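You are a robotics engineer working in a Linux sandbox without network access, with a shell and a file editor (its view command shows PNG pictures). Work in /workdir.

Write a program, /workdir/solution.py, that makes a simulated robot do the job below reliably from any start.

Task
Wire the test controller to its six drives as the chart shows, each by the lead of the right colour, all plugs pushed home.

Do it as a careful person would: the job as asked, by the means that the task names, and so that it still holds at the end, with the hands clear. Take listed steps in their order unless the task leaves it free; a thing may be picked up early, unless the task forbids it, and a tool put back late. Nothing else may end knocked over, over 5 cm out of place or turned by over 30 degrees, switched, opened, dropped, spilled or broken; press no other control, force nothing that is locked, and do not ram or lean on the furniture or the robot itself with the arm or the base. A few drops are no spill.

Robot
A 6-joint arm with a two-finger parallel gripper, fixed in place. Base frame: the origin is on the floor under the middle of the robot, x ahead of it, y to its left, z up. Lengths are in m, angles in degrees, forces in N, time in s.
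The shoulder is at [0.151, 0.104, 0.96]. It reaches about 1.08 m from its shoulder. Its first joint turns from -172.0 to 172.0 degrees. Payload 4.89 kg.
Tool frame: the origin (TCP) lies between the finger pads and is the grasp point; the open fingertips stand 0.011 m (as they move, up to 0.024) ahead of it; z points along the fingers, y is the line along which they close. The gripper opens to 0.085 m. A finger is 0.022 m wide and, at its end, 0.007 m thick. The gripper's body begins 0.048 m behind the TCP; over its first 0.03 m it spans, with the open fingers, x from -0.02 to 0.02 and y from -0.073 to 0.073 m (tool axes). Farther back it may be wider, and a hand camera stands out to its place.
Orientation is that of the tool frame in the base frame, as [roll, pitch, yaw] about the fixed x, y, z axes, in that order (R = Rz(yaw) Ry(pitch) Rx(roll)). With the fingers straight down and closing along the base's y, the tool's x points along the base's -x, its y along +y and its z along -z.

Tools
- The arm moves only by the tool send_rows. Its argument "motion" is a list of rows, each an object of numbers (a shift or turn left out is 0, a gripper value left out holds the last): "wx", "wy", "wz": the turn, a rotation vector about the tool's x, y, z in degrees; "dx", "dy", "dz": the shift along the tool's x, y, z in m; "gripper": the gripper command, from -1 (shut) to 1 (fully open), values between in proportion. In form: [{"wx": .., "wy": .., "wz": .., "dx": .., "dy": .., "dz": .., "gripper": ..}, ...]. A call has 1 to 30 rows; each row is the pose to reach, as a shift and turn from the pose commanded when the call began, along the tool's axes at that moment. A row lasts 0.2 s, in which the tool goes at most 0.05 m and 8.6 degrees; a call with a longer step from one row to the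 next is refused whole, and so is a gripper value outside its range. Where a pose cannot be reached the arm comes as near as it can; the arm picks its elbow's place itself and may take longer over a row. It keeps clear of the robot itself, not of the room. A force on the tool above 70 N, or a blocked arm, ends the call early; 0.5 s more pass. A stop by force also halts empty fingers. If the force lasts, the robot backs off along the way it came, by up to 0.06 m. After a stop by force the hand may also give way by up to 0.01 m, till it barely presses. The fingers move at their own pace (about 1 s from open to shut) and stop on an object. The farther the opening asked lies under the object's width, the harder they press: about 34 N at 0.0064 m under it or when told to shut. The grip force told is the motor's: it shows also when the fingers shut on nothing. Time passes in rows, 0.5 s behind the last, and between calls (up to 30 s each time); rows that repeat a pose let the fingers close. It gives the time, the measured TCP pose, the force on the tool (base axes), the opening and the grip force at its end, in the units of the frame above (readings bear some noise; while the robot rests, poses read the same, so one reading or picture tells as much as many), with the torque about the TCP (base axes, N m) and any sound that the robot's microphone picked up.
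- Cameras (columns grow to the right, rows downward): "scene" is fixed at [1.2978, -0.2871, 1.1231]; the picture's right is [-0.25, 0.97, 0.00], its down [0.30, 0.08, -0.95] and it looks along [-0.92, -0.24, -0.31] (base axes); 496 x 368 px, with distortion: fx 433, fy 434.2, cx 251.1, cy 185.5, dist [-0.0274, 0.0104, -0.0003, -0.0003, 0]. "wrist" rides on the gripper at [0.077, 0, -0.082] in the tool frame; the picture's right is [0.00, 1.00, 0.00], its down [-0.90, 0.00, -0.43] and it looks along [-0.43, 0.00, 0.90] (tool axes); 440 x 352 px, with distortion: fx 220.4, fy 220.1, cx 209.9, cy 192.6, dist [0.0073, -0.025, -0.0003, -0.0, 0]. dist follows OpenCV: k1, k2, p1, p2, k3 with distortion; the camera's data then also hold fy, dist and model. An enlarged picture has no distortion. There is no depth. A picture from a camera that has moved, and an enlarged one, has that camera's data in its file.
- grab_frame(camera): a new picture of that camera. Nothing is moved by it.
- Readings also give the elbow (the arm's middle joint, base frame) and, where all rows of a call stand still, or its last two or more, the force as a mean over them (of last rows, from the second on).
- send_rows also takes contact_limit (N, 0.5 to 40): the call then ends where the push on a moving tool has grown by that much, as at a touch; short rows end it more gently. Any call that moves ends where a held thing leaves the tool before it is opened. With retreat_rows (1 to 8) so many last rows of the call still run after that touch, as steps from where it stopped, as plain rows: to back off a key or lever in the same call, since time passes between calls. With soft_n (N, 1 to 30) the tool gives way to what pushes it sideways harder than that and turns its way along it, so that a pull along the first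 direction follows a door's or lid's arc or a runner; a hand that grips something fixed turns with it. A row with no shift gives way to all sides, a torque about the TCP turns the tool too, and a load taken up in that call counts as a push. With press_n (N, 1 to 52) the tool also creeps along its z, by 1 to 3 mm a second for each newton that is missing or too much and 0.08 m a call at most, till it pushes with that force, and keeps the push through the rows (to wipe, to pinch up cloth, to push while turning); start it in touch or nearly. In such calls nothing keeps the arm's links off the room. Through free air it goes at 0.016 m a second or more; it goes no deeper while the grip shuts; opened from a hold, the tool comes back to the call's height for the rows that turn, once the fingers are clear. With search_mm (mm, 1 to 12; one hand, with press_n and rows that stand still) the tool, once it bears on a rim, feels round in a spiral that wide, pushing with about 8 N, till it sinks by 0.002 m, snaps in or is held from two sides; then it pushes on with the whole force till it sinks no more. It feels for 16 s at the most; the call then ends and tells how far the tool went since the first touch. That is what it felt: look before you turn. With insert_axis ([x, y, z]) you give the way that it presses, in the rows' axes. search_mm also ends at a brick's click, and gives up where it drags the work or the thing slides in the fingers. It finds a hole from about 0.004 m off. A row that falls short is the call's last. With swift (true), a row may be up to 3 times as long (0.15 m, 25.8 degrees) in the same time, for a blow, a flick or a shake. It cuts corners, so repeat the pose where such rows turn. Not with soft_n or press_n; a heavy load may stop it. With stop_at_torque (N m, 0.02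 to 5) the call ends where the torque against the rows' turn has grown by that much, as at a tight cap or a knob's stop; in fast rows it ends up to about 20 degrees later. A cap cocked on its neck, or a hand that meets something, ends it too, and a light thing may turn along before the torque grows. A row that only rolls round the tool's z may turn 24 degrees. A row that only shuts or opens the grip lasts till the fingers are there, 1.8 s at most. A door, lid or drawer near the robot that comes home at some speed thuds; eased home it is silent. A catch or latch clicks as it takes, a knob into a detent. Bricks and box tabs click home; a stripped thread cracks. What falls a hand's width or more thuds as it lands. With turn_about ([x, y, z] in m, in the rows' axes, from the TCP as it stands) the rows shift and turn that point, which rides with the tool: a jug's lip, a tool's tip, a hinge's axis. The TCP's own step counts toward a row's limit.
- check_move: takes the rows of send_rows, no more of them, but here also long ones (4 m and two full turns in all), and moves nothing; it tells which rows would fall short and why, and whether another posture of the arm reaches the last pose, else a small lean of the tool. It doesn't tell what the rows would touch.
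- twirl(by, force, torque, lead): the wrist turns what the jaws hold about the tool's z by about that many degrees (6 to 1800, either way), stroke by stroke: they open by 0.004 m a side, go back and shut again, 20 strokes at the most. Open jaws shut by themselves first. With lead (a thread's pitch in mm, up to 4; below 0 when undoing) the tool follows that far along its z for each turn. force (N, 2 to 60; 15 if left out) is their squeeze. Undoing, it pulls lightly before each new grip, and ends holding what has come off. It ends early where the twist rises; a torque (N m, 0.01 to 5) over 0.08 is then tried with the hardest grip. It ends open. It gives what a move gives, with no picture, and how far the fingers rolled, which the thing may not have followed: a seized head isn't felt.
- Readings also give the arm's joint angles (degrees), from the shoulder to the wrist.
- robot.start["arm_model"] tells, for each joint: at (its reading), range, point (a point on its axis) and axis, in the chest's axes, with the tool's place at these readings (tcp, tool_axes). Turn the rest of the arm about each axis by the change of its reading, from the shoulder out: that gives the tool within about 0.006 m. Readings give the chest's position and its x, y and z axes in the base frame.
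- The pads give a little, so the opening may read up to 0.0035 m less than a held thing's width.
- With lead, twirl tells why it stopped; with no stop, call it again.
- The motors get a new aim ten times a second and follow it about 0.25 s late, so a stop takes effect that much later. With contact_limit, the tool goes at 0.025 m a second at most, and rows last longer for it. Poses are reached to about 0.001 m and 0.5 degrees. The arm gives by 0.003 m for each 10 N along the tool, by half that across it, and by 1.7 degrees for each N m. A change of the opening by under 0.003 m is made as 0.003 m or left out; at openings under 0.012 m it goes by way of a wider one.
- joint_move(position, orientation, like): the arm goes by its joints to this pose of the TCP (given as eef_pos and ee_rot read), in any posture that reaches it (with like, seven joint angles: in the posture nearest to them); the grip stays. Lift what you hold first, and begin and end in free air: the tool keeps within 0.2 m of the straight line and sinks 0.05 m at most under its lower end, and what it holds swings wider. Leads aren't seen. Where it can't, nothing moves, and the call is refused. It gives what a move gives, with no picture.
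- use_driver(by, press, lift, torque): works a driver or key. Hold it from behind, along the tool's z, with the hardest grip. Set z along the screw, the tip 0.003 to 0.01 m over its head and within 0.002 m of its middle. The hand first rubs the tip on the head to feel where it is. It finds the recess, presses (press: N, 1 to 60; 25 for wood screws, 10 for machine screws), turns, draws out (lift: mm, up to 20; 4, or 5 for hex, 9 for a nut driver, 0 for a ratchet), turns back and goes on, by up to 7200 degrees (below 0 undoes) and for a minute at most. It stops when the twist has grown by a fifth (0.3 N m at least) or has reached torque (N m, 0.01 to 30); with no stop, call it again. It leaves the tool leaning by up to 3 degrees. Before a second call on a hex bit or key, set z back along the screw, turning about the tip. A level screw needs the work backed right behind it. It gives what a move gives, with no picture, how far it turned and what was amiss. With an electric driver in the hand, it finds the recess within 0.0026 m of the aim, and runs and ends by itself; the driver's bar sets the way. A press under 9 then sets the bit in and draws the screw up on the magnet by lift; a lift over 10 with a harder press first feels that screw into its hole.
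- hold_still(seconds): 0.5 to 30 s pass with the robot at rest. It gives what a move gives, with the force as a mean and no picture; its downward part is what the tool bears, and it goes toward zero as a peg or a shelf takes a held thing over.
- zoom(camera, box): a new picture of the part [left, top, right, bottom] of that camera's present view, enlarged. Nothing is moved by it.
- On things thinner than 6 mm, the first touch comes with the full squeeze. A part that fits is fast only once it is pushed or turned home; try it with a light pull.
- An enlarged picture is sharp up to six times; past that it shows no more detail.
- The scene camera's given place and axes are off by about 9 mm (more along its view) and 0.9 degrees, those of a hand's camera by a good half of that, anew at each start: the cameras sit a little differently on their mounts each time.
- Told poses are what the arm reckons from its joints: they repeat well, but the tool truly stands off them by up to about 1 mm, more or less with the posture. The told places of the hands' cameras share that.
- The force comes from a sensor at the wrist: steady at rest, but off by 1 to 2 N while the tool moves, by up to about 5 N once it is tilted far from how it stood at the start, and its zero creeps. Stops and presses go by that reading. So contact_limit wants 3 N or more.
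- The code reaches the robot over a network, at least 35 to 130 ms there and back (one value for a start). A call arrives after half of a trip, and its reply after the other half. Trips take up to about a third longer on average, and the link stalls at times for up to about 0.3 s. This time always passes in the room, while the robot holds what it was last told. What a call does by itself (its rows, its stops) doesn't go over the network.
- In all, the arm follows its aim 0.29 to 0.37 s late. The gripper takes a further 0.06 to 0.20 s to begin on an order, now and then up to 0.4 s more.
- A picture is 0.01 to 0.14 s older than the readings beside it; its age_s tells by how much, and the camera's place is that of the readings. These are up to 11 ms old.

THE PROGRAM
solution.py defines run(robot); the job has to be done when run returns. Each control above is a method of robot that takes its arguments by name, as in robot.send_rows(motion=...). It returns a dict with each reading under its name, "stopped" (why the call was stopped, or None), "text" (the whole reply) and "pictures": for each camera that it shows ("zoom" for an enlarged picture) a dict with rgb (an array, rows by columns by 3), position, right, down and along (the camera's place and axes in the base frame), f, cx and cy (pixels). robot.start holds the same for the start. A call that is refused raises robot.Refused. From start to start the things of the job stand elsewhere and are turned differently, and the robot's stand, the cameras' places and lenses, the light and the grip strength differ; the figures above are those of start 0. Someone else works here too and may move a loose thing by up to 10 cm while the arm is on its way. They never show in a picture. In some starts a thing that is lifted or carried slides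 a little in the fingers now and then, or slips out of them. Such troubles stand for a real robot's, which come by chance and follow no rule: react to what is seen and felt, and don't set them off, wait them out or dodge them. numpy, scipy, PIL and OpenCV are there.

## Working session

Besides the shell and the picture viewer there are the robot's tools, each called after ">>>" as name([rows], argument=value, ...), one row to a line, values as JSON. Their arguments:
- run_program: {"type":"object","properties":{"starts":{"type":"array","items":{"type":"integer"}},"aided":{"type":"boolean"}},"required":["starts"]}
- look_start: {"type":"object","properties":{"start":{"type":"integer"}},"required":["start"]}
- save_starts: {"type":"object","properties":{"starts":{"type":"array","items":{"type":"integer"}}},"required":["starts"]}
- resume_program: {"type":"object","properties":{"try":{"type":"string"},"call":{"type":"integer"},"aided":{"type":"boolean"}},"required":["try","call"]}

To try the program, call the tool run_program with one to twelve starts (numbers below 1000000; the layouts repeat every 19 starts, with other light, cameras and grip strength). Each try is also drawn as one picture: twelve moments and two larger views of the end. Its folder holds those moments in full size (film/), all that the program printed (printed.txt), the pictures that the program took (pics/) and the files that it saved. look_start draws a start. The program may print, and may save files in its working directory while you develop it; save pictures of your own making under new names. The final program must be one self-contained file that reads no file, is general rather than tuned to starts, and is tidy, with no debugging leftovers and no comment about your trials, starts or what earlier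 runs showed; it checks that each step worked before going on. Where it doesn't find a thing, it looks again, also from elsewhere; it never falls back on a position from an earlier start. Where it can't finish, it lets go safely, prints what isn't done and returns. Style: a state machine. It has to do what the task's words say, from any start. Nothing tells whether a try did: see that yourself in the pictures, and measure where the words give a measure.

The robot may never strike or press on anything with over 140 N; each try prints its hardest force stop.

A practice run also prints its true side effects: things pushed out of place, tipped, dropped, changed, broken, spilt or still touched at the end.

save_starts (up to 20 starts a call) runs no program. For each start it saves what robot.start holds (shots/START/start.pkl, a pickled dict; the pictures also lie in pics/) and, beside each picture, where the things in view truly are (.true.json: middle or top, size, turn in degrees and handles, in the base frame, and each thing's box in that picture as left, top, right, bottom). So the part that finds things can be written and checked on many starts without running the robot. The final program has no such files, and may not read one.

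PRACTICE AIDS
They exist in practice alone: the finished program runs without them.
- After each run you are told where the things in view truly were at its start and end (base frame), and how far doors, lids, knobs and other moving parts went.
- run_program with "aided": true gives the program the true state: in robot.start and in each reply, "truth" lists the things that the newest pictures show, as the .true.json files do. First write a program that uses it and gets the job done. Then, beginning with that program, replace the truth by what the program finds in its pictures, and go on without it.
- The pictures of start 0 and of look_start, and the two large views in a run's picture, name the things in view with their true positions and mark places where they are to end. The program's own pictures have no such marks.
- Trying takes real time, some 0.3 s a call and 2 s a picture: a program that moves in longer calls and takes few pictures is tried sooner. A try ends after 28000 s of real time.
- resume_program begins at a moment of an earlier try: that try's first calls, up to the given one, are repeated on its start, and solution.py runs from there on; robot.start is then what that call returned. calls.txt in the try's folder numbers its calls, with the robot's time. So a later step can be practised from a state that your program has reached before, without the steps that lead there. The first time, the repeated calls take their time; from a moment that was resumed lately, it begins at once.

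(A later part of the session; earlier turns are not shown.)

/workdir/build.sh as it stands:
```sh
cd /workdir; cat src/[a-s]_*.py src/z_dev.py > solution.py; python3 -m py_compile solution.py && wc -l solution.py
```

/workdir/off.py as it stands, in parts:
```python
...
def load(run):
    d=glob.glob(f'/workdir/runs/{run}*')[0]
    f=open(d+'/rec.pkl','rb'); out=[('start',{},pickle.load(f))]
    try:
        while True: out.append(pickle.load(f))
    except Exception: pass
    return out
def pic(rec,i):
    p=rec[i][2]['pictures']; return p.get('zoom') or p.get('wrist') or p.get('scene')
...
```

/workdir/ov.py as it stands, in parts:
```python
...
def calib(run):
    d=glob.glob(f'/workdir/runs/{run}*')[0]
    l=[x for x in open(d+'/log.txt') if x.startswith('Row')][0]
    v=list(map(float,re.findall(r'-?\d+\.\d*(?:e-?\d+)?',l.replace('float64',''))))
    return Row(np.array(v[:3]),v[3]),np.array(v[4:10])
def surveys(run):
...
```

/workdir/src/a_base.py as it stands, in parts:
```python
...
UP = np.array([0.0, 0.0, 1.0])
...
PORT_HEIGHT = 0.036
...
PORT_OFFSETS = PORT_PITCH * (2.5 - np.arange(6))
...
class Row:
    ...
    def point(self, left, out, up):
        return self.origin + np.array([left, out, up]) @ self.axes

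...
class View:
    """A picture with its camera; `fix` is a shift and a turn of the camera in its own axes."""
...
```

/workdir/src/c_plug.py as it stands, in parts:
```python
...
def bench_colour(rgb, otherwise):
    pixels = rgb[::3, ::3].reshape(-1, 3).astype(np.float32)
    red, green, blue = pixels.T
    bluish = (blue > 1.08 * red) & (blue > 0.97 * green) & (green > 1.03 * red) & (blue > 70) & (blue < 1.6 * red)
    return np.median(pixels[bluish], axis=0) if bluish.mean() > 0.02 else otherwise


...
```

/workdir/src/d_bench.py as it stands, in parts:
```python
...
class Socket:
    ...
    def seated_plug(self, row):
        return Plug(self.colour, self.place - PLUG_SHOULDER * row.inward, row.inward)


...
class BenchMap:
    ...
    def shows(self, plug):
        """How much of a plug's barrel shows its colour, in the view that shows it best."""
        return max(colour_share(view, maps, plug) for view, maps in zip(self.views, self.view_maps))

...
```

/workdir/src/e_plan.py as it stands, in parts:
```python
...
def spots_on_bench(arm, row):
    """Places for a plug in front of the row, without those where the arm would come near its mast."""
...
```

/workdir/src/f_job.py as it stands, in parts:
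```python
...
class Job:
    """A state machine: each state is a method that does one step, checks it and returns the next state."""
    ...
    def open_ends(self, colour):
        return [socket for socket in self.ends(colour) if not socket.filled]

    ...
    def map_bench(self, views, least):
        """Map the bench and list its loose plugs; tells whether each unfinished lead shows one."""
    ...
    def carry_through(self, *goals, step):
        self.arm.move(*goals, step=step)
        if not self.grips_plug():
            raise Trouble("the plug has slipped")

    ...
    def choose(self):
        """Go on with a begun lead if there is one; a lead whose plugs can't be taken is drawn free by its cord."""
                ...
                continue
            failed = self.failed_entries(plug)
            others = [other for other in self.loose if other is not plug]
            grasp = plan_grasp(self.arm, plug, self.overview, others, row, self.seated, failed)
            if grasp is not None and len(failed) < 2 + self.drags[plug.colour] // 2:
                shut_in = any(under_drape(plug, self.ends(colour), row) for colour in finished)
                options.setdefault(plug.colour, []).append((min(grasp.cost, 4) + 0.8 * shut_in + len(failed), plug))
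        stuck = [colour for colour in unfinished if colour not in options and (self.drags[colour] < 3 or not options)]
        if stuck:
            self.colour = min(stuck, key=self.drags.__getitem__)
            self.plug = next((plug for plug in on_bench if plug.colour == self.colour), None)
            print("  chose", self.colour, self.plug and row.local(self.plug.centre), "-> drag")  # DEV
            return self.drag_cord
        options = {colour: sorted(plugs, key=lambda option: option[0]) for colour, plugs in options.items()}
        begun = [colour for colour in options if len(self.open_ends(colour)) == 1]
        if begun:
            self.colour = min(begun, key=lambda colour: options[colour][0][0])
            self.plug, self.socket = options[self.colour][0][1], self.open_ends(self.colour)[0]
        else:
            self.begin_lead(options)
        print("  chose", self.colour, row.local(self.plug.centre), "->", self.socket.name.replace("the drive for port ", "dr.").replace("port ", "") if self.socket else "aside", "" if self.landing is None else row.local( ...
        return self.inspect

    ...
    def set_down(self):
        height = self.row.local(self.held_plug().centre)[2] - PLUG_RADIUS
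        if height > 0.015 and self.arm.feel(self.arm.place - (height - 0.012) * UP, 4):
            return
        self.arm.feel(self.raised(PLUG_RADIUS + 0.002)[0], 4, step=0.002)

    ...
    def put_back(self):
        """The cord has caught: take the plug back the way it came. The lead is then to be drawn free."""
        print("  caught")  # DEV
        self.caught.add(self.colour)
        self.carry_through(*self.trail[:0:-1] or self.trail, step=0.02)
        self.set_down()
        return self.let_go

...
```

```bash
cd /workdir && python3 - <<'E'
def sub(f,a,b):
    s=open(f).read(); assert s.count(a)==1,(f,a,s.count(a))
    open(f,'w').write(s.replace(a,b))
F='src/f_job.py'
sub(F,'''        self.carry_through(*self.trail[:0:-1] or self.trail, step=0.02)
        self.set_down()
''','''        self.carry_through(*((place + 0.002 * UP, axes) for place, axes in reversed(self.trail)), step=0.02)
''')
sub(F,'''        if stuck:
''','''        begun = [colour for colour in options if len(self.open_ends(colour)) == 1]
        if stuck and not begun:
''')
sub(F,'''        begun = [colour for colour in options if len(self.open_ends(colour)) == 1]
        if begun:
''','''        if begun:
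''')
E
cat > t15.py <<'E'
# offline replay of 'choose' on recorded surveys
from ov import *
import builtins
run=sys.argv[1]; r=load(run); row,fix=calib(run); S=surveys(run)
class R:
    start=r[0][2]
    Refused=KeyError
job=Job(R); job.row=row; job.arm.fix=fix; job.bench=bench_colour(pic(r,S[0][0])['rgb'],None); job.spots=spots_on_bench(job.arm,row); print(len(job.spots))
for name,off,colour,left in zip("ABCDEF",PORT_OFFSETS,("red","orange","green","purple","yellow","white"),(0.37,-0.2,0.285,-0.285,0.2,-0.37)):
    job.sockets+=[Socket("port "+name,row.point(off,0,PORT_HEIGHT),colour),Socket("the drive for port "+name,row.point(left,0,PORT_HEIGHT),colour)]
P=print
for s in (S if len(sys.argv)<3 else [S[i] for i in eval(sys.argv[2])]):
    views=[View(pic(r,i),fix) for i in s[:2]]
    job.colour=job.plug=job.socket=job.landing=job.grasp=job.spotted=None
    print=lambda *a: None if a and str(a[0]).startswith(('  loose','  order')) else P(s[1],*a)
    for k in job.sockets: k.filled=False
    job.map_bench(views,0.6)
    for k in job.sockets: k.filled=job.overview.shows(k.seated_plug(row))>0.35
    job.map_bench(views,0.6); job.doubtful=[]; job.drags.clear(); job.set_asides.clear()
    job.choose()
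E
python3 t15.py 015_start204 "range(15)"; python3 t15.py 015_start200 "range(14)"
```

```text
1133
  loose red [0.234 0.121 0.008] 0 1.0
  loose red [0.182 0.121 0.008] 0 0.99
  loose orange [-0.192  0.171  0.008] 0 1.0
  loose orange [-0.244  0.171  0.008] 0 0.96
  loose yellow [0.068 0.104 0.008] -30 1.0
  loose yellow [0.023 0.129 0.008] -30 1.0
  loose green [-0.195  0.091  0.008] 30 1.0
  loose green [-0.24   0.065  0.008] 30 0.99
  loose purple [0.328 0.148 0.008] 0 0.96
  loose purple [0.277 0.153 0.008] 0 0.96
  loose white [-0.112  0.065  0.008] 0 0.96
  loose white [-0.06   0.07   0.008] 0 0.95
  loose red [0.234 0.121 0.008] 0 1.0
  loose red [0.182 0.121 0.008] 0 0.99
  loose orange [-0.192  0.171  0.008] 0 1.0
  loose orange [-0.244  0.171  0.008] 0 0.96
  loose yellow [0.068 0.104 0.008] -30 1.0
  loose yellow [0.023 0.129 0.008] -30 1.0
  loose green [-0.195  0.091  0.008] 30 1.0
  loose green [-0.24   0.065  0.008] 30 0.99
  loose purple [0.328 0.148 0.008] 0 0.96
  loose purple [0.277 0.153 0.008] 0 0.96
  loose white [-0.112  0.065  0.008] 0 0.96
  loose white [-0.06   0.07   0.008] 0 0.95
  order {'re': (0.75, 0.0, 0.93), 'or': (3.0, 0.0, 0.4), 'ye': (1.0, 0.0, 0.61), 'gr': (1.5, 0.0, 1.84), 'pu': (2.25, 0.0, 0.37), 'wh': (1.5, 0.0, 0.0)} set()
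  chose red [0.182 0.121 0.008] -> A [0.21  0.21  0.008]
  loose red [0.064 0.036 0.008] -10 0.99
  loose red [0.118 0.015 0.008] 0 0.95
  loose orange [-0.192  0.172  0.008] 0 1.0
  loose orange [-0.245  0.171  0.008] 0 0.97
  loose yellow [0.022 0.129 0.008] -30 1.0
  loose yellow [0.061 0.105 0.008] -30 0.99
  loose green [-0.195  0.091  0.008] 30 0.99
  loose green [-0.24   0.065  0.008] 30 0.99
  loose purple [0.278 0.153 0.008] -10 0.99
  loose purple [0.328 0.149 0.008] 0 0.96
  loose white [-0.112  0.066  0.008] 0 0.97
  loose white [-0.06   0.069  0.008] 0 0.96
  loose red [0.064 0.036 0.008] -10 0.99
  loose orange [-0.192  0.172  0.008] 0 1.0
  loose orange [-0.245  0.171  0.008] 0 0.97
  loose yellow [0.022 0.129 0.008] -30 1.0
  loose yellow [0.061 0.105 0.008] -30 0.99
  loose green [-0.195  0.091  0.008] 30 0.99
  loose green [-0.24   0.065  0.008] 30 0.99
  loose purple [0.278 0.153 0.008] -10 0.99
  loose purple [0.328 0.149 0.008] 0 0.96
  loose white [-0.112  0.066  0.008] 0 0.97
  loose white [-0.06   0.069  0.008] 0 0.96
  chose red [0.064 0.036 0.008] -> dr.A 
  loose red [0.39  0.016 0.008] 0 0.95
  loose red [0.118 0.015 0.008] 0 0.94
  loose orange [-0.192  0.171  0.008] 0 1.0
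  loose orange [-0.245  0.171  0.008] 0 0.97
  loose yellow [0.062 0.106 0.008] -30 1.0
  loose yellow [0.022 0.129 0.008] -30 1.0
  loose green [-0.195  0.091  0.008] 30 0.99
  loose green [-0.24   0.064  0.008] 30 0.99
  loose purple [0.278 0.153 0.008] -10 0.98
  loose purple [0.327 0.148 0.008] 0 0.96
  loose white [-0.06   0.069  0.008] 0 0.95
  loose white [-0.112  0.065  0.008] 0 0.95
  loose orange [-0.192  0.171  0.008] 0 1.0
  loose orange [-0.245  0.171  0.008] 0 0.97
  loose yellow [0.062 0.106 0.008] -30 1.0
  loose yellow [0.022 0.129 0.008] -30 1.0
  loose green [-0.195  0.091  0.008] 30 0.99
  loose green [-0.24   0.064  0.008] 30 0.99
  loose purple [0.278 0.153 0.008] -10 0.98
  loose purple [0.327 0.148 0.008] 0 0.96
  loose white [-0.06   0.069  0.008] 0 0.95
  loose white [-0.112  0.065  0.008] 0 0.95
  order {'or': (3.0, 0.0, 0.41), 'ye': (0.5, 0.0, 0.02), 'gr': (0.5, 0.0, 0.51), 'pu': (2.25, 0.0, 0.4), 'wh': (1.25, 0.0, 0.0)} set()
  chose yellow [0.022 0.129 0.008] -> E [0.2   0.21  0.008]
  loose red [0.39  0.016 0.008] 0 0.94
  loose red [0.119 0.015 0.008] 0 0.93
  loose orange [-0.192  0.171  0.008] 0 1.0
  loose orange [-0.244  0.171  0.008] 0 0.97
  loose yellow [0.102 0.115 0.008] 80 0.98
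  loose yellow [-0.072  0.016  0.008] 0 0.98
  loose green [-0.195  0.091  0.008] 30 0.99
  loose green [-0.24   0.064  0.008] 30 0.99
  loose purple [0.279 0.152 0.008] -10 0.98
  loose purple [0.328 0.148 0.008] 0 0.97
  loose white [-0.11   0.065  0.008] 10 0.95
  loose white [-0.057  0.069  0.008] -180 0.66
  loose orange [-0.192  0.171  0.008] 0 1.0
  loose orange [-0.244  0.171  0.008] 0 0.97
  loose yellow [0.102 0.115 0.008] 80 0.98
  loose green [-0.195  0.091  0.008] 30 0.99
  loose green [-0.24   0.064  0.008] 30 0.99
  loose purple [0.279 0.152 0.008] -10 0.98
  loose purple [0.328 0.148 0.008] 0 0.97
  loose white [-0.11   0.065  0.008] 10 0.95
  loose white [-0.057  0.069  0.008] -180 0.66
  chose yellow [0.102 0.115 0.008] -> dr.E 
  loose red [0.39  0.016 0.008] 0 0.95
  loose red [0.118 0.015 0.008] 0 0.94
  loose orange [-0.192  0.171  0.008] 0 1.0
  loose orange [-0.244  0.17   0.008] 0 0.98
  loose yellow [-0.071  0.016  0.008] 0 0.97
  loose yellow [0.21  0.016 0.008] 0 0.96
  loose green [-0.195  0.091  0.008] 30 0.99
  loose green [-0.24   0.064  0.008] 30 0.99
  loose purple [0.279 0.153 0.008] -10 0.98
  loose purple [0.328 0.148 0.008] 0 0.96
  loose white [-0.112  0.066  0.008] 0 0.96
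  loose white [-0.061  0.073  0.008] 0 0.88
  loose orange [-0.192  0.171  0.008] 0 1.0
  loose orange [-0.244  0.17   0.008] 0 0.98
  loose green [-0.195  0.091  0.008] 30 0.99
  loose green [-0.24   0.064  0.008] 30 0.99
  loose purple [0.279 0.153 0.008] -10 0.98
  loose purple [0.328 0.148 0.008] 0 0.96
  loose white [-0.112  0.066  0.008] 0 0.96
  loose white [-0.061  0.073  0.008] 0 0.88
  order {'or': (2.0, 0.0, 0.0), 'gr': (0.25, 0.0, 0.5), 'pu': (2.25, 0.0, 0.38), 'wh': (1.25, 0.0, 0.0)} set()
  chose green [-0.24   0.064  0.008] -> C [0.21  0.21  0.008]
  loose red [0.119 0.015 0.008] 0 0.94
  loose red [0.39  0.016 0.008] 0 0.94
  loose orange [-0.192  0.171  0.008] 0 1.0
  loose orange [-0.241  0.172  0.008] 0 1.0
  loose yellow [-0.071  0.016  0.008] 0 0.96
  loose yellow [0.21  0.016 0.008] 0 0.95
  loose green [0.175 0.218 0.008] 100 0.98
  loose green [0.023 0.015 0.008] 0 0.93
  loose purple [0.28  0.153 0.008] -10 0.98
  loose purple [0.328 0.148 0.008] 0 0.96
  loose white [-0.112  0.066  0.008] 0 0.96
  loose white [-0.061  0.073  0.008] 0 0.88
  loose orange [-0.192  0.171  0.008] 0 1.0
  loose orange [-0.241  0.172  0.008] 0 1.0
  loose green [0.175 0.218 0.008] 100 0.98
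  loose purple [0.28  0.153 0.008] -10 0.98
  loose purple [0.328 0.148 0.008] 0 0.96
  loose white [-0.112  0.066  0.008] 0 0.96
  loose white [-0.061  0.073  0.008] 0 0.88
  chose green [0.175 0.218 0.008] -> dr.C 
  loose red [0.39  0.016 0.008] 0 0.94
  loose red [0.119 0.015 0.008] 0 0.94
  loose orange [-0.192  0.171  0.008] 0 1.0
  loose orange [-0.241  0.172  0.008] 0 1.0
  loose yellow [-0.071  0.016  0.008] 0 0.97
  loose yellow [0.21  0.016 0.008] 0 0.96
  loose green [0.301 0.016 0.008] 0 0.96
  loose green [0.024 0.015 0.008] 0 0.94
  loose purple [0.279 0.153 0.008] -10 0.98
  loose purple [0.328 0.149 0.008] 0 0.96
  loose white [-0.112  0.066  0.008] 0 0.96
  loose white [-0.06   0.073  0.008] 0 0.88
  loose orange [-0.192  0.171  0.008] 0 1.0
  loose orange [-0.241  0.172  0.008] 0 1.0
  loose purple [0.279 0.153 0.008] -10 0.98
  loose purple [0.328 0.149 0.008] 0 0.96
  loose white [-0.112  0.066  0.008] 0 0.96
  loose white [-0.06   0.073  0.008] 0 0.88
  order {'or': (1.0, 0.0, 0.0), 'pu': (1.25, 0.0, 0.38), 'wh': (0.25, 0.0, 0.0)} {('yellow', 'green')}
  chose white [-0.112  0.066  0.008] -> dr.F [-0.1    0.21   0.008]
  loose red [0.119 0.015 0.008] 0 0.94
  loose red [0.391 0.016 0.008] 0 0.93
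  loose orange [-0.192  0.174  0.008] 0 0.99
  loose orange [-0.241  0.172  0.008] 0 0.86
  loose yellow [-0.071  0.015  0.008] 0 0.96
  loose yellow [0.211 0.016 0.008] 0 0.96
  loose green [0.301 0.015 0.008] 0 0.95
  loose green [0.024 0.015 0.008] 0 0.94
  loose purple [0.28  0.153 0.008] -10 0.98
  loose purple [0.328 0.148 0.008] 0 0.96
  loose white [-0.143  0.147  0.008] 80 0.97
  loose white [-0.393  0.016  0.008] 0 0.93
  loose orange [-0.192  0.174  0.008] 0 0.99
  loose orange [-0.241  0.172  0.008] 0 0.86
  loose purple [0.28  0.153 0.008] -10 0.98
  loose purple [0.328 0.148 0.008] 0 0.96
  loose white [-0.143  0.147  0.008] 80 0.97
  chose white [-0.143  0.147  0.008] -> F 
  loose red [0.119 0.015 0.008] 0 0.94
  loose red [0.391 0.016 0.008] 0 0.94
  loose orange [-0.191  0.174  0.008] 0 0.99
  loose orange [-0.241  0.172  0.008] 0 0.87
  loose yellow [-0.071  0.016  0.008] 0 0.97
  loose yellow [0.21  0.016 0.008] 0 0.96
  loose green [0.301 0.016 0.008] 0 0.95
  loose green [0.024 0.015 0.008] 0 0.93
  loose purple [0.28  0.153 0.008] -10 0.98
  loose purple [0.328 0.148 0.008] 0 0.96
  loose white [-0.143  0.147  0.008] 80 0.98
  loose white [-0.393  0.016  0.008] 0 0.93
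  loose orange [-0.191  0.174  0.008] 0 0.99
  loose orange [-0.241  0.172  0.008] 0 0.87
  loose purple [0.28  0.153 0.008] -10 0.98
  loose purple [0.328 0.148 0.008] 0 0.96
  loose white [-0.143  0.147  0.008] 80 0.98
  chose white [-0.143  0.147  0.008] -> F 
  loose red [0.119 0.015 0.008] 0 0.94
  loose red [0.391 0.016 0.008] 0 0.94
  loose orange [-0.191  0.171  0.008] 0 1.0
  loose orange [-0.241  0.173  0.008] 0 1.0
  loose yellow [-0.071  0.016  0.008] 0 0.96
  loose yellow [0.211 0.016 0.008] 0 0.96
  loose green [0.301 0.015 0.008] 0 0.95
  loose green [0.024 0.015 0.008] 0 0.94
  loose purple [0.28  0.153 0.008] -10 0.98
  loose purple [0.328 0.148 0.008] 0 0.96
  loose white [-0.392  0.015  0.008] 0 0.92
  loose white [-0.12   0.015  0.008] 0 0.91
  loose orange [-0.191  0.171  0.008] 0 1.0
  loose orange [-0.241  0.173  0.008] 0 1.0
  loose purple [0.28  0.153 0.008] -10 0.98
  loose purple [0.328 0.148 0.008] 0 0.96
  order {'or': (0.0, 0.0, 0.0), 'pu': (1.0, 0.0, 0.01)} {('yellow', 'green')}
  chose orange [-0.191  0.171  0.008] -> dr.B [0.07  0.21  0.008]
  loose red [0.119 0.015 0.008] 0 0.94
  loose red [0.391 0.016 0.008] 0 0.94
  loose orange [-0.212  0.016  0.008] 0 0.97
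  loose orange [-0.135  0.065  0.008] 50 0.76
  loose yellow [-0.071  0.016  0.008] 0 0.96
  loose yellow [0.21  0.016 0.008] 0 0.95
  loose green [0.301 0.015 0.008] 0 0.95
  loose green [0.024 0.015 0.008] 0 0.94
  loose purple [0.28  0.153 0.008] -10 0.98
  loose purple [0.328 0.148 0.008] 0 0.97
  loose white [-0.12   0.015  0.008] 0 0.92
  loose white [-0.392  0.016  0.008] 0 0.91
  loose orange [-0.135  0.065  0.008] 50 0.76
  loose purple [0.28  0.153 0.008] -10 0.98
  loose purple [0.328 0.148 0.008] 0 0.97
  trapped orange True
  chose orange [-0.135  0.065  0.008] -> drag
  loose red [0.391 0.016 0.008] 0 0.94
  loose red [0.119 0.015 0.008] 0 0.93
  loose orange [-0.17   0.034  0.008] 30 0.99
  loose orange [-0.212  0.016  0.008] 0 0.97
  loose yellow [-0.071  0.016  0.008] 0 0.97
  loose yellow [0.211 0.016 0.008] 0 0.96
  loose green [0.301 0.016 0.008] 0 0.95
  loose green [0.024 0.015 0.008] 0 0.94
  loose purple [0.28  0.153 0.008] -10 0.98
  loose purple [0.328 0.148 0.008] 0 0.96
  loose white [-0.242  0.022  0.008] 10 0.97
  loose white [-0.118  0.015  0.008] 0 0.94
  loose orange [-0.17   0.034  0.008] 30 0.99
  loose purple [0.28  0.153 0.008] -10 0.98
  loose purple [0.328 0.148 0.008] 0 0.96
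  loose white [-0.242  0.022  0.008] 10 0.97
  chose white [-0.242  0.022  0.008] -> dr.F 
  loose red [0.391 0.016 0.008] 0 0.94
  loose red [0.119 0.015 0.008] 0 0.94
  loose orange [-0.168  0.024  0.008] 30 0.99
  loose orange [-0.212  0.016  0.008] 0 0.97
  loose yellow [-0.071  0.016  0.008] 0 0.97
  loose yellow [0.211 0.016 0.008] 0 0.96
  loose green [0.301 0.015 0.008] 0 0.94
  loose green [0.024 0.015 0.008] 0 0.93
  loose purple [0.28  0.153 0.008] -10 0.99
  loose purple [0.328 0.148 0.008] 0 0.96
  loose white [-0.118  0.015  0.008] 0 0.93
  loose white [-0.392  0.015  0.008] 0 0.9
  loose orange [-0.168  0.024  0.008] 30 0.99
  loose purple [0.28  0.153 0.008] -10 0.99
  loose purple [0.328 0.148 0.008] 0 0.96
  trapped orange True
  chose orange [-0.168  0.024  0.008] -> drag
  loose red [0.118 0.015 0.008] 0 0.95
  loose red [0.389 0.016 0.008] 0 0.95
  loose orange [-0.212  0.016  0.008] 0 0.96
  loose orange [0.069 0.015 0.008] 0 0.93
  loose yellow [-0.072  0.016  0.008] 0 0.97
  loose yellow [0.21  0.016 0.008] 0 0.96
  loose green [0.3   0.016 0.008] 0 0.96
  loose green [0.023 0.015 0.008] 0 0.95
  loose purple [0.279 0.154 0.008] -10 0.98
  loose purple [0.327 0.149 0.008] 0 0.96
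  loose white [-0.118  0.015  0.008] 0 0.94
  loose white [-0.392  0.015  0.008] -10 0.91
  loose purple [0.279 0.154 0.008] -10 0.98
  loose purple [0.327 0.149 0.008] 0 0.96
  order {'pu': (0.0, 0.0, 0.01)} {('red', 'green'), ('yellow', 'green'), ('green', 'orange')}
  chose purple [0.327 0.149 0.008] -> dr.D [-0.01   0.2    0.008]
  loose red [0.119 0.015 0.008] 0 0.94
  loose red [0.39  0.016 0.008] 0 0.94
  loose orange [-0.212  0.015  0.008] 0 0.96
  loose orange [0.071 0.015 0.008] 10 0.92
  loose yellow [-0.071  0.016  0.008] 0 0.96
  loose yellow [0.21  0.016 0.008] 0 0.96
  loose green [0.301 0.016 0.008] 0 0.95
  loose green [0.024 0.015 0.008] 0 0.94
  loose purple [-0.302  0.015  0.008] 0 0.94
  loose purple [-0.217  0.312  0.008] 90 0.77
  loose white [-0.118  0.015  0.008] 0 0.93
  loose white [-0.391  0.016  0.008] -10 0.91
  loose purple [-0.217  0.312  0.008] 90 0.77
  chose purple None -> drag
935
  loose red [0.18  0.128 0.008] 10 0.99
  loose red [0.232 0.133 0.008] 10 0.98
  loose orange [-0.248  0.156  0.008] -10 0.98
  loose orange [-0.298  0.17   0.008] -10 0.98
  loose yellow [0.079 0.093 0.008] -20 1.0
  loose yellow [0.03  0.111 0.008] -20 1.0
  loose green [-0.208  0.107  0.008] 0 0.99
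  loose green [-0.157  0.107  0.008] 0 0.99
  loose purple [0.327 0.108 0.008] -10 0.98
  loose purple [0.276 0.117 0.008] -10 0.98
  loose white [-0.053  0.068  0.008] 10 0.99
  loose white [-0.105  0.06   0.008] 10 0.99
  loose red [0.18  0.128 0.008] 10 0.99
  loose red [0.232 0.133 0.008] 10 0.98
  loose orange [-0.248  0.156  0.008] -10 0.98
  loose orange [-0.298  0.17   0.008] -10 0.98
  loose yellow [0.079 0.093 0.008] -20 1.0
  loose yellow [0.03  0.111 0.008] -20 1.0
  loose green [-0.208  0.107  0.008] 0 0.99
  loose green [-0.157  0.107  0.008] 0 0.99
  loose purple [0.327 0.108 0.008] -10 0.98
  loose purple [0.276 0.117 0.008] -10 0.98
  loose white [-0.053  0.068  0.008] 10 0.99
  loose white [-0.105  0.06   0.008] 10 0.99
  order {'re': (1.5, 0.0, 0.87), 'or': (3.0, 0.0, 0.51), 'ye': (1.5, 0.0, 0.67), 'gr': (1.75, 0.0, 1.1), 'pu': (2.0, 0.0, 0.45), 'wh': (1.25, 0.0, 0.19)} set()
  chose green [-0.208  0.107  0.008] -> aside 
  loose red [0.18  0.127 0.008] 10 0.99
  loose red [0.232 0.133 0.008] 10 0.98
  loose orange [-0.25   0.159  0.008] 0 1.0
  loose orange [-0.301  0.168  0.008] 0 0.99
  loose yellow [0.079 0.093 0.008] -20 1.0
  loose yellow [0.031 0.111 0.008] -20 1.0
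  loose green [-0.201  0.146  0.008] 10 0.99
  loose green [-0.146  0.191  0.008] 10 0.97
  loose purple [0.327 0.108 0.008] -10 0.98
  loose purple [0.275 0.117 0.008] -10 0.98
  loose white [-0.105  0.06   0.008] 10 1.0
  loose white [-0.053  0.068  0.008] 10 0.99
  loose red [0.18  0.127 0.008] 10 0.99
  loose red [0.232 0.133 0.008] 10 0.98
  loose orange [-0.25   0.159  0.008] 0 1.0
  loose orange [-0.301  0.168  0.008] 0 0.99
  loose yellow [0.079 0.093 0.008] -20 1.0
  loose yellow [0.031 0.111 0.008] -20 1.0
  loose green [-0.201  0.146  0.008] 10 0.99
  loose green [-0.146  0.191  0.008] 10 0.97
  loose purple [0.327 0.108 0.008] -10 0.98
  loose purple [0.275 0.117 0.008] -10 0.98
  loose white [-0.105  0.06   0.008] 10 1.0
  loose white [-0.053  0.068  0.008] 10 0.99
  order {'re': (1.5, 0.0, 0.88), 'or': (2.25, 0.0, 0.5), 'ye': (0.75, 0.0, 0.68), 'gr': (1.75, 0.0, 1.1), 'pu': (1.25, 0.0, 0.44), 'wh': (0.5, 0.0, 0.51)} set()
  chose white [-0.105  0.06   0.008] -> dr.F [-0.07   0.17   0.008]
  loose red [0.18  0.127 0.008] 10 0.99
  loose red [0.232 0.133 0.008] 10 0.98
  loose orange [-0.25   0.159  0.008] 0 1.0
  loose orange [-0.301  0.168  0.008] 0 0.99
  loose yellow [0.079 0.093 0.008] -20 1.0
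  loose yellow [0.04  0.114 0.008] -20 0.99
  loose green [-0.202  0.147  0.008] 10 0.99
  loose green [-0.168  0.167  0.008] 10 0.99
  loose purple [0.275 0.117 0.008] -10 0.98
  loose purple [0.327 0.108 0.008] -10 0.97
  loose white [-0.074  0.093  0.008] -40 0.99
  loose white [-0.104  0.192  0.008] -30 0.98
  loose red [0.18  0.127 0.008] 10 0.99
  loose red [0.232 0.133 0.008] 10 0.98
  loose orange [-0.25   0.159  0.008] 0 1.0
  loose orange [-0.301  0.168  0.008] 0 0.99
  loose yellow [0.079 0.093 0.008] -20 1.0
  loose yellow [0.04  0.114 0.008] -20 0.99
  loose green [-0.202  0.147  0.008] 10 0.99
  loose green [-0.168  0.167  0.008] 10 0.99
  loose purple [0.275 0.117 0.008] -10 0.98
  loose purple [0.327 0.108 0.008] -10 0.97
  loose white [-0.074  0.093  0.008] -40 0.99
  loose white [-0.104  0.192  0.008] -30 0.98
  order {'re': (1.25, 0.0, 0.89), 'or': (2.25, 0.0, 0.87), 'ye': (1.25, 0.0, 0.77), 'gr': (2.5, 0.0, 1.55), 'pu': (1.25, 0.0, 0.3), 'wh': (1.25, 0.0, 0.08)} set()
  chose white [-0.104  0.192  0.008] -> dr.F [-0.08   0.19   0.008]
  loose red [0.18  0.127 0.008] 10 0.99
  loose red [0.232 0.133 0.008] 10 0.98
  loose orange [-0.25   0.159  0.008] 0 1.0
  loose orange [-0.301  0.168  0.008] 0 0.99
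  loose yellow [0.079 0.093 0.008] -20 1.0
  loose yellow [0.04  0.114 0.008] -20 0.99
  loose green [-0.202  0.147  0.008] 10 0.99
  loose green [-0.179  0.157  0.008] 0 0.97
  loose purple [0.275 0.116 0.008] -10 0.98
  loose purple [0.327 0.108 0.008] -10 0.98
  loose white [-0.152  0.139  0.008] 10 0.99
  loose white [-0.055  0.199  0.008] 10 0.97
  loose red [0.18  0.127 0.008] 10 0.99
  loose red [0.232 0.133 0.008] 10 0.98
  loose orange [-0.25   0.159  0.008] 0 1.0
  loose orange [-0.301  0.168  0.008] 0 0.99
  loose yellow [0.079 0.093 0.008] -20 1.0
  loose yellow [0.04  0.114 0.008] -20 0.99
  loose green [-0.202  0.147  0.008] 10 0.99
  loose green [-0.179  0.157  0.008] 0 0.97
  loose purple [0.275 0.116 0.008] -10 0.98
  loose purple [0.327 0.108 0.008] -10 0.98
  loose white [-0.152  0.139  0.008] 10 0.99
  loose white [-0.055  0.199  0.008] 10 0.97
  order {'re': (1.0, 0.0, 0.89), 'or': (2.0, 0.0, 0.78), 'ye': (1.0, 0.0, 0.68), 'gr': (2.25, 1.7, 0.82), 'pu': (1.0, 0.0, 0.95), 'wh': (1.25, 0.0, 0.03)} set()
  chose yellow [0.04  0.114 0.008] -> E [0.09  0.21  0.008]
  loose red [0.18  0.127 0.008] 10 0.99
  loose red [0.232 0.133 0.008] 10 0.98
  loose orange [-0.25   0.16   0.008] 0 1.0
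  loose orange [-0.301  0.168  0.008] 0 0.99
  loose yellow [0.03  0.038 0.008] 50 1.0
  loose yellow [-0.07   0.015  0.008] 0 0.97
  loose green [-0.202  0.147  0.008] 10 0.99
  loose green [-0.179  0.158  0.008] 0 0.97
  loose purple [0.275 0.117 0.008] -10 0.98
  loose purple [0.327 0.108 0.008] -10 0.98
  loose white [-0.152  0.14   0.008] 10 0.99
  loose white [-0.038  0.203  0.008] 20 0.97
  loose red [0.18  0.127 0.008] 10 0.99
  loose red [0.232 0.133 0.008] 10 0.98
  loose orange [-0.25   0.16   0.008] 0 1.0
  loose orange [-0.301  0.168  0.008] 0 0.99
  loose yellow [0.03  0.038 0.008] 50 1.0
  loose green [-0.202  0.147  0.008] 10 0.99
  loose green [-0.179  0.158  0.008] 0 0.97
  loose purple [0.275 0.117 0.008] -10 0.98
  loose purple [0.327 0.108 0.008] -10 0.98
  loose white [-0.152  0.14   0.008] 10 0.99
  loose white [-0.038  0.203  0.008] 20 0.97
  chose yellow [0.03  0.038 0.008] -> dr.E 
  loose red [0.18  0.127 0.008] 10 0.98
  loose red [0.232 0.134 0.008] 10 0.98
  loose orange [-0.25   0.16   0.008] 0 1.0
  loose orange [-0.301  0.168  0.008] 0 0.99
  loose yellow [-0.069  0.015  0.008] 0 0.96
  loose yellow [0.213 0.015 0.008] 0 0.95
  loose green [-0.203  0.148  0.008] 10 0.98
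  loose green [-0.18   0.159  0.008] 0 0.97
  loose purple [0.275 0.117 0.008] -10 0.98
  loose purple [0.327 0.109 0.008] -10 0.97
  loose white [-0.152  0.139  0.008] 10 1.0
  loose white [-0.039  0.204  0.008] 20 0.98
  loose red [0.18  0.127 0.008] 10 0.98
  loose red [0.232 0.134 0.008] 10 0.98
  loose orange [-0.25   0.16   0.008] 0 1.0
  loose orange [-0.301  0.168  0.008] 0 0.99
  loose green [-0.203  0.148  0.008] 10 0.98
  loose green [-0.18   0.159  0.008] 0 0.97
  loose purple [0.275 0.117 0.008] -10 0.98
  loose purple [0.327 0.109 0.008] -10 0.97
  loose white [-0.152  0.139  0.008] 10 1.0
  loose white [-0.039  0.204  0.008] 20 0.98
  order {'re': (1.25, 0.0, 0.15), 'or': (1.25, 0.0, 0.0), 'gr': (1.5, 1.52, 0.34), 'pu': (1.25, 0.0, 0.67), 'wh': (1.25, 0.0, 0.03)} set()
  chose orange [-0.301  0.168  0.008] -> dr.B [0.07  0.21  0.008]
  loose red [0.18  0.128 0.008] 10 0.99
  loose red [0.232 0.134 0.008] 10 0.98
  loose orange [-0.04   0.226  0.008] 110 1.0
  loose orange [-0.21   0.015  0.008] 0 0.97
  loose yellow [-0.069  0.015  0.008] 0 0.97
  loose yellow [0.214 0.015 0.008] 0 0.95
  loose green [-0.178  0.158  0.008] 0 0.89
  loose green [-0.224  0.306  0.008] -30 0.73
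  loose purple [0.327 0.108 0.008] -10 0.98
  loose purple [0.275 0.117 0.008] -10 0.97
  loose white [-0.152  0.139  0.008] 10 1.0
  loose white [-0.037  0.187  0.008] -150 0.99
  loose red [0.18  0.128 0.008] 10 0.99
  loose red [0.232 0.134 0.008] 10 0.98
  loose orange [-0.04   0.226  0.008] 110 1.0
  loose green [-0.178  0.158  0.008] 0 0.89
  loose green [-0.224  0.306  0.008] -30 0.73
  loose purple [0.327 0.108 0.008] -10 0.98
  loose purple [0.275 0.117 0.008] -10 0.97
  loose white [-0.152  0.139  0.008] 10 1.0
  loose white [-0.037  0.187  0.008] -150 0.99
  chose orange [-0.04   0.226  0.008] -> B 
  loose red [0.232 0.133 0.008] 10 0.99
  loose red [0.18  0.127 0.008] 10 0.99
  loose orange [-0.209  0.015  0.008] 0 0.96
  loose orange [0.073 0.015 0.008] 0 0.95
  loose yellow [-0.069  0.015  0.008] 0 0.97
  loose yellow [0.213 0.015 0.008] 0 0.94
  loose green [-0.2    0.146  0.008] 10 0.9
  loose green [-0.178  0.158  0.008] 0 0.9
  loose purple [0.327 0.108 0.008] -10 0.98
  loose purple [0.275 0.116 0.008] -10 0.98
  loose white [-0.157  0.139  0.008] 20 0.95
  loose white [-0.134  0.112  0.008] -10 0.95
  loose red [0.232 0.133 0.008] 10 0.99
  loose red [0.18  0.127 0.008] 10 0.99
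  loose green [-0.2    0.146  0.008] 10 0.9
  loose green [-0.178  0.158  0.008] 0 0.9
  loose purple [0.327 0.108 0.008] -10 0.98
  loose purple [0.275 0.116 0.008] -10 0.98
  loose white [-0.157  0.139  0.008] 20 0.95
  loose white [-0.134  0.112  0.008] -10 0.95
  order {'re': (1.0, 0.0, 0.15), 'gr': (1.25, 2.17, 0.01), 'pu': (2.0, 0.0, 0.02), 'wh': (1.0, 3.44, 0.01)} {('yellow', 'orange')}
  chose purple [0.275 0.116 0.008] -> aside 
  loose red [0.18  0.127 0.008] 10 0.99
  loose red [0.232 0.133 0.008] 10 0.98
  loose orange [-0.209  0.015  0.008] 0 0.96
  loose orange [0.073 0.015 0.008] 0 0.95
  loose yellow [-0.069  0.015  0.008] 0 0.97
  loose yellow [0.214 0.015 0.008] 0 0.95
  loose green [-0.2    0.146  0.008] 10 0.9
  loose green [-0.178  0.158  0.008] 0 0.89
  loose purple [0.334 0.144 0.008] -30 0.95
  loose purple [0.277 0.205 0.008] -40 0.92
  loose white [-0.157  0.138  0.008] 20 0.95
  loose white [-0.134  0.112  0.008] -10 0.95
  loose red [0.18  0.127 0.008] 10 0.99
  loose red [0.232 0.133 0.008] 10 0.98
  loose green [-0.2    0.146  0.008] 10 0.9
  loose green [-0.178  0.158  0.008] 0 0.89
  loose purple [0.334 0.144 0.008] -30 0.95
  loose purple [0.277 0.205 0.008] -40 0.92
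  loose white [-0.157  0.138  0.008] 20 0.95
  loose white [-0.134  0.112  0.008] -10 0.95
  order {'re': (0.0, 0.0, 0.15), 'gr': (1.0, 2.09, 0.01), 'pu': (2.0, 0.0, 0.01), 'wh': (1.0, 3.34, 0.01)} {('yellow', 'orange')}
  chose red [0.232 0.133 0.008] -> dr.A [0.08  0.19  0.008]
  loose red [0.189 0.188 0.008] -100 0.98
  loose red [0.396 0.015 0.008] 0 0.94
  loose orange [-0.21   0.015  0.008] 0 0.96
  loose orange [0.073 0.015 0.008] 0 0.95
  loose yellow [-0.069  0.015  0.008] 0 0.97
  loose yellow [0.214 0.015 0.008] 0 0.95
  loose green [-0.2    0.146  0.008] 10 0.89
  loose green [-0.178  0.158  0.008] 0 0.89
  loose purple [0.334 0.144 0.008] -30 0.95
  loose purple [0.273 0.21  0.008] -40 0.93
  loose white [-0.157  0.139  0.008] 20 0.95
  loose white [-0.134  0.113  0.008] -10 0.94
  loose red [0.189 0.188 0.008] -100 0.98
  loose green [-0.2    0.146  0.008] 10 0.89
  loose green [-0.178  0.158  0.008] 0 0.89
  loose purple [0.334 0.144 0.008] -30 0.95
  loose purple [0.273 0.21  0.008] -40 0.93
  loose white [-0.157  0.139  0.008] 20 0.95
  loose white [-0.134  0.113  0.008] -10 0.94
  chose red [0.189 0.188 0.008] -> A 
  loose red [0.121 0.015 0.008] 0 0.94
  loose red [0.395 0.015 0.008] 0 0.92
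  loose orange [-0.21   0.015  0.008] 0 0.96
  loose orange [0.073 0.015 0.008] 0 0.96
  loose yellow [-0.07   0.015  0.008] 0 0.96
  loose yellow [0.213 0.015 0.008] 0 0.95
  loose green [-0.178  0.158  0.008] 0 0.89
  loose green [-0.2    0.146  0.008] 10 0.89
  loose purple [0.334 0.144 0.008] -30 0.95
  loose purple [0.272 0.21  0.008] -40 0.93
  loose white [-0.158  0.14   0.008] 20 0.95
  loose white [-0.134  0.113  0.008] -10 0.94
  loose green [-0.178  0.158  0.008] 0 0.89
  loose green [-0.2    0.146  0.008] 10 0.89
  loose purple [0.334 0.144 0.008] -30 0.95
  loose purple [0.272 0.21  0.008] -40 0.93
  loose white [-0.158  0.14   0.008] 20 0.95
  loose white [-0.134  0.113  0.008] -10 0.94
  order {'gr': (0.0, 2.22, 0.01), 'pu': (2.0, 0.0, 0.02), 'wh': (1.0, 3.33, 0.01)} {('yellow', 'orange')}
  chose green [-0.178  0.158  0.008] -> dr.C [0.01  0.2   0.008]
  loose red [0.121 0.015 0.008] 0 0.94
  loose red [0.394 0.015 0.008] 0 0.92
  loose orange [-0.209  0.015  0.008] 0 0.96
  loose orange [0.073 0.015 0.008] 0 0.96
  loose yellow [-0.07   0.015  0.008] 0 0.96
  loose yellow [0.213 0.015 0.008] 0 0.95
  loose green [0.063 0.147 0.008] -70 0.98
  loose green [0.303 0.015 0.008] 0 0.94
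  loose purple [0.333 0.143 0.008] -30 0.95
  loose purple [0.27  0.209 0.008] -40 0.89
  loose white [-0.162  0.126  0.008] 10 0.99
  loose white [-0.137  0.112  0.008] -10 0.97
  loose green [0.063 0.147 0.008] -70 0.98
  loose purple [0.333 0.143 0.008] -30 0.95
  loose purple [0.27  0.209 0.008] -40 0.89
  loose white [-0.162  0.126  0.008] 10 0.99
  loose white [-0.137  0.112  0.008] -10 0.97
  chose green [0.063 0.147 0.008] -> C 
  loose red [0.121 0.015 0.008] 0 0.94
  loose red [0.395 0.015 0.008] 0 0.92
  loose orange [-0.209  0.015  0.008] 0 0.97
  loose orange [0.073 0.015 0.008] 0 0.96
  loose yellow [-0.069  0.015  0.008] 0 0.97
  loose yellow [0.214 0.015 0.008] 0 0.95
  loose green [0.026 0.015 0.008] 0 0.94
  loose green [0.304 0.015 0.008] 0 0.93
  loose purple [0.334 0.144 0.008] -30 0.95
  loose purple [0.269 0.208 0.008] -40 0.93
  loose white [-0.162  0.127  0.008] 10 0.99
  loose white [-0.137  0.112  0.008] -10 0.97
  loose purple [0.334 0.144 0.008] -30 0.95
  loose purple [0.269 0.208 0.008] -40 0.93
  loose white [-0.162  0.127  0.008] 10 0.99
  loose white [-0.137  0.112  0.008] -10 0.97
  order {'pu': (1.0, 0.0, 0.01), 'wh': (0.0, 1.35, 0.0)} set()
  chose white [-0.162  0.127  0.008] -> dr.F [-0.1    0.21   0.008]
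  loose red [0.121 0.015 0.008] 0 0.94
  loose red [0.395 0.015 0.008] 0 0.91
  loose orange [-0.209  0.015  0.008] 0 0.97
  loose orange [0.073 0.015 0.008] 0 0.96
  loose yellow [-0.069  0.015  0.008] 0 0.97
  loose yellow [0.213 0.015 0.008] 0 0.95
  loose green [0.026 0.015 0.008] 0 0.93
  loose green [0.303 0.015 0.008] 0 0.92
  loose purple [0.334 0.144 0.008] -30 0.95
  loose purple [0.269 0.208 0.008] -40 0.92
  loose white [-0.059  0.162  0.008] -10 0.98
  loose white [-0.201  0.265  0.008] -50 0.98
  loose purple [0.334 0.144 0.008] -30 0.95
  loose purple [0.269 0.208 0.008] -40 0.92
  loose white [-0.059  0.162  0.008] -10 0.98
  loose white [-0.201  0.265  0.008] -50 0.98
  order {'pu': (0.0, 0.0, 0.51), 'wh': (0.0, 0.0, 0.0)} set()
  chose white [-0.201  0.265  0.008] -> dr.F [-0.1    0.21   0.008]
```

```bash
cd /workdir && sed -i 's/^P=print$/P=print; import off/; s/^    print=lambda/    off.print=lambda/' t15.py && bash build.sh
```

```text
1866 solution.py
```

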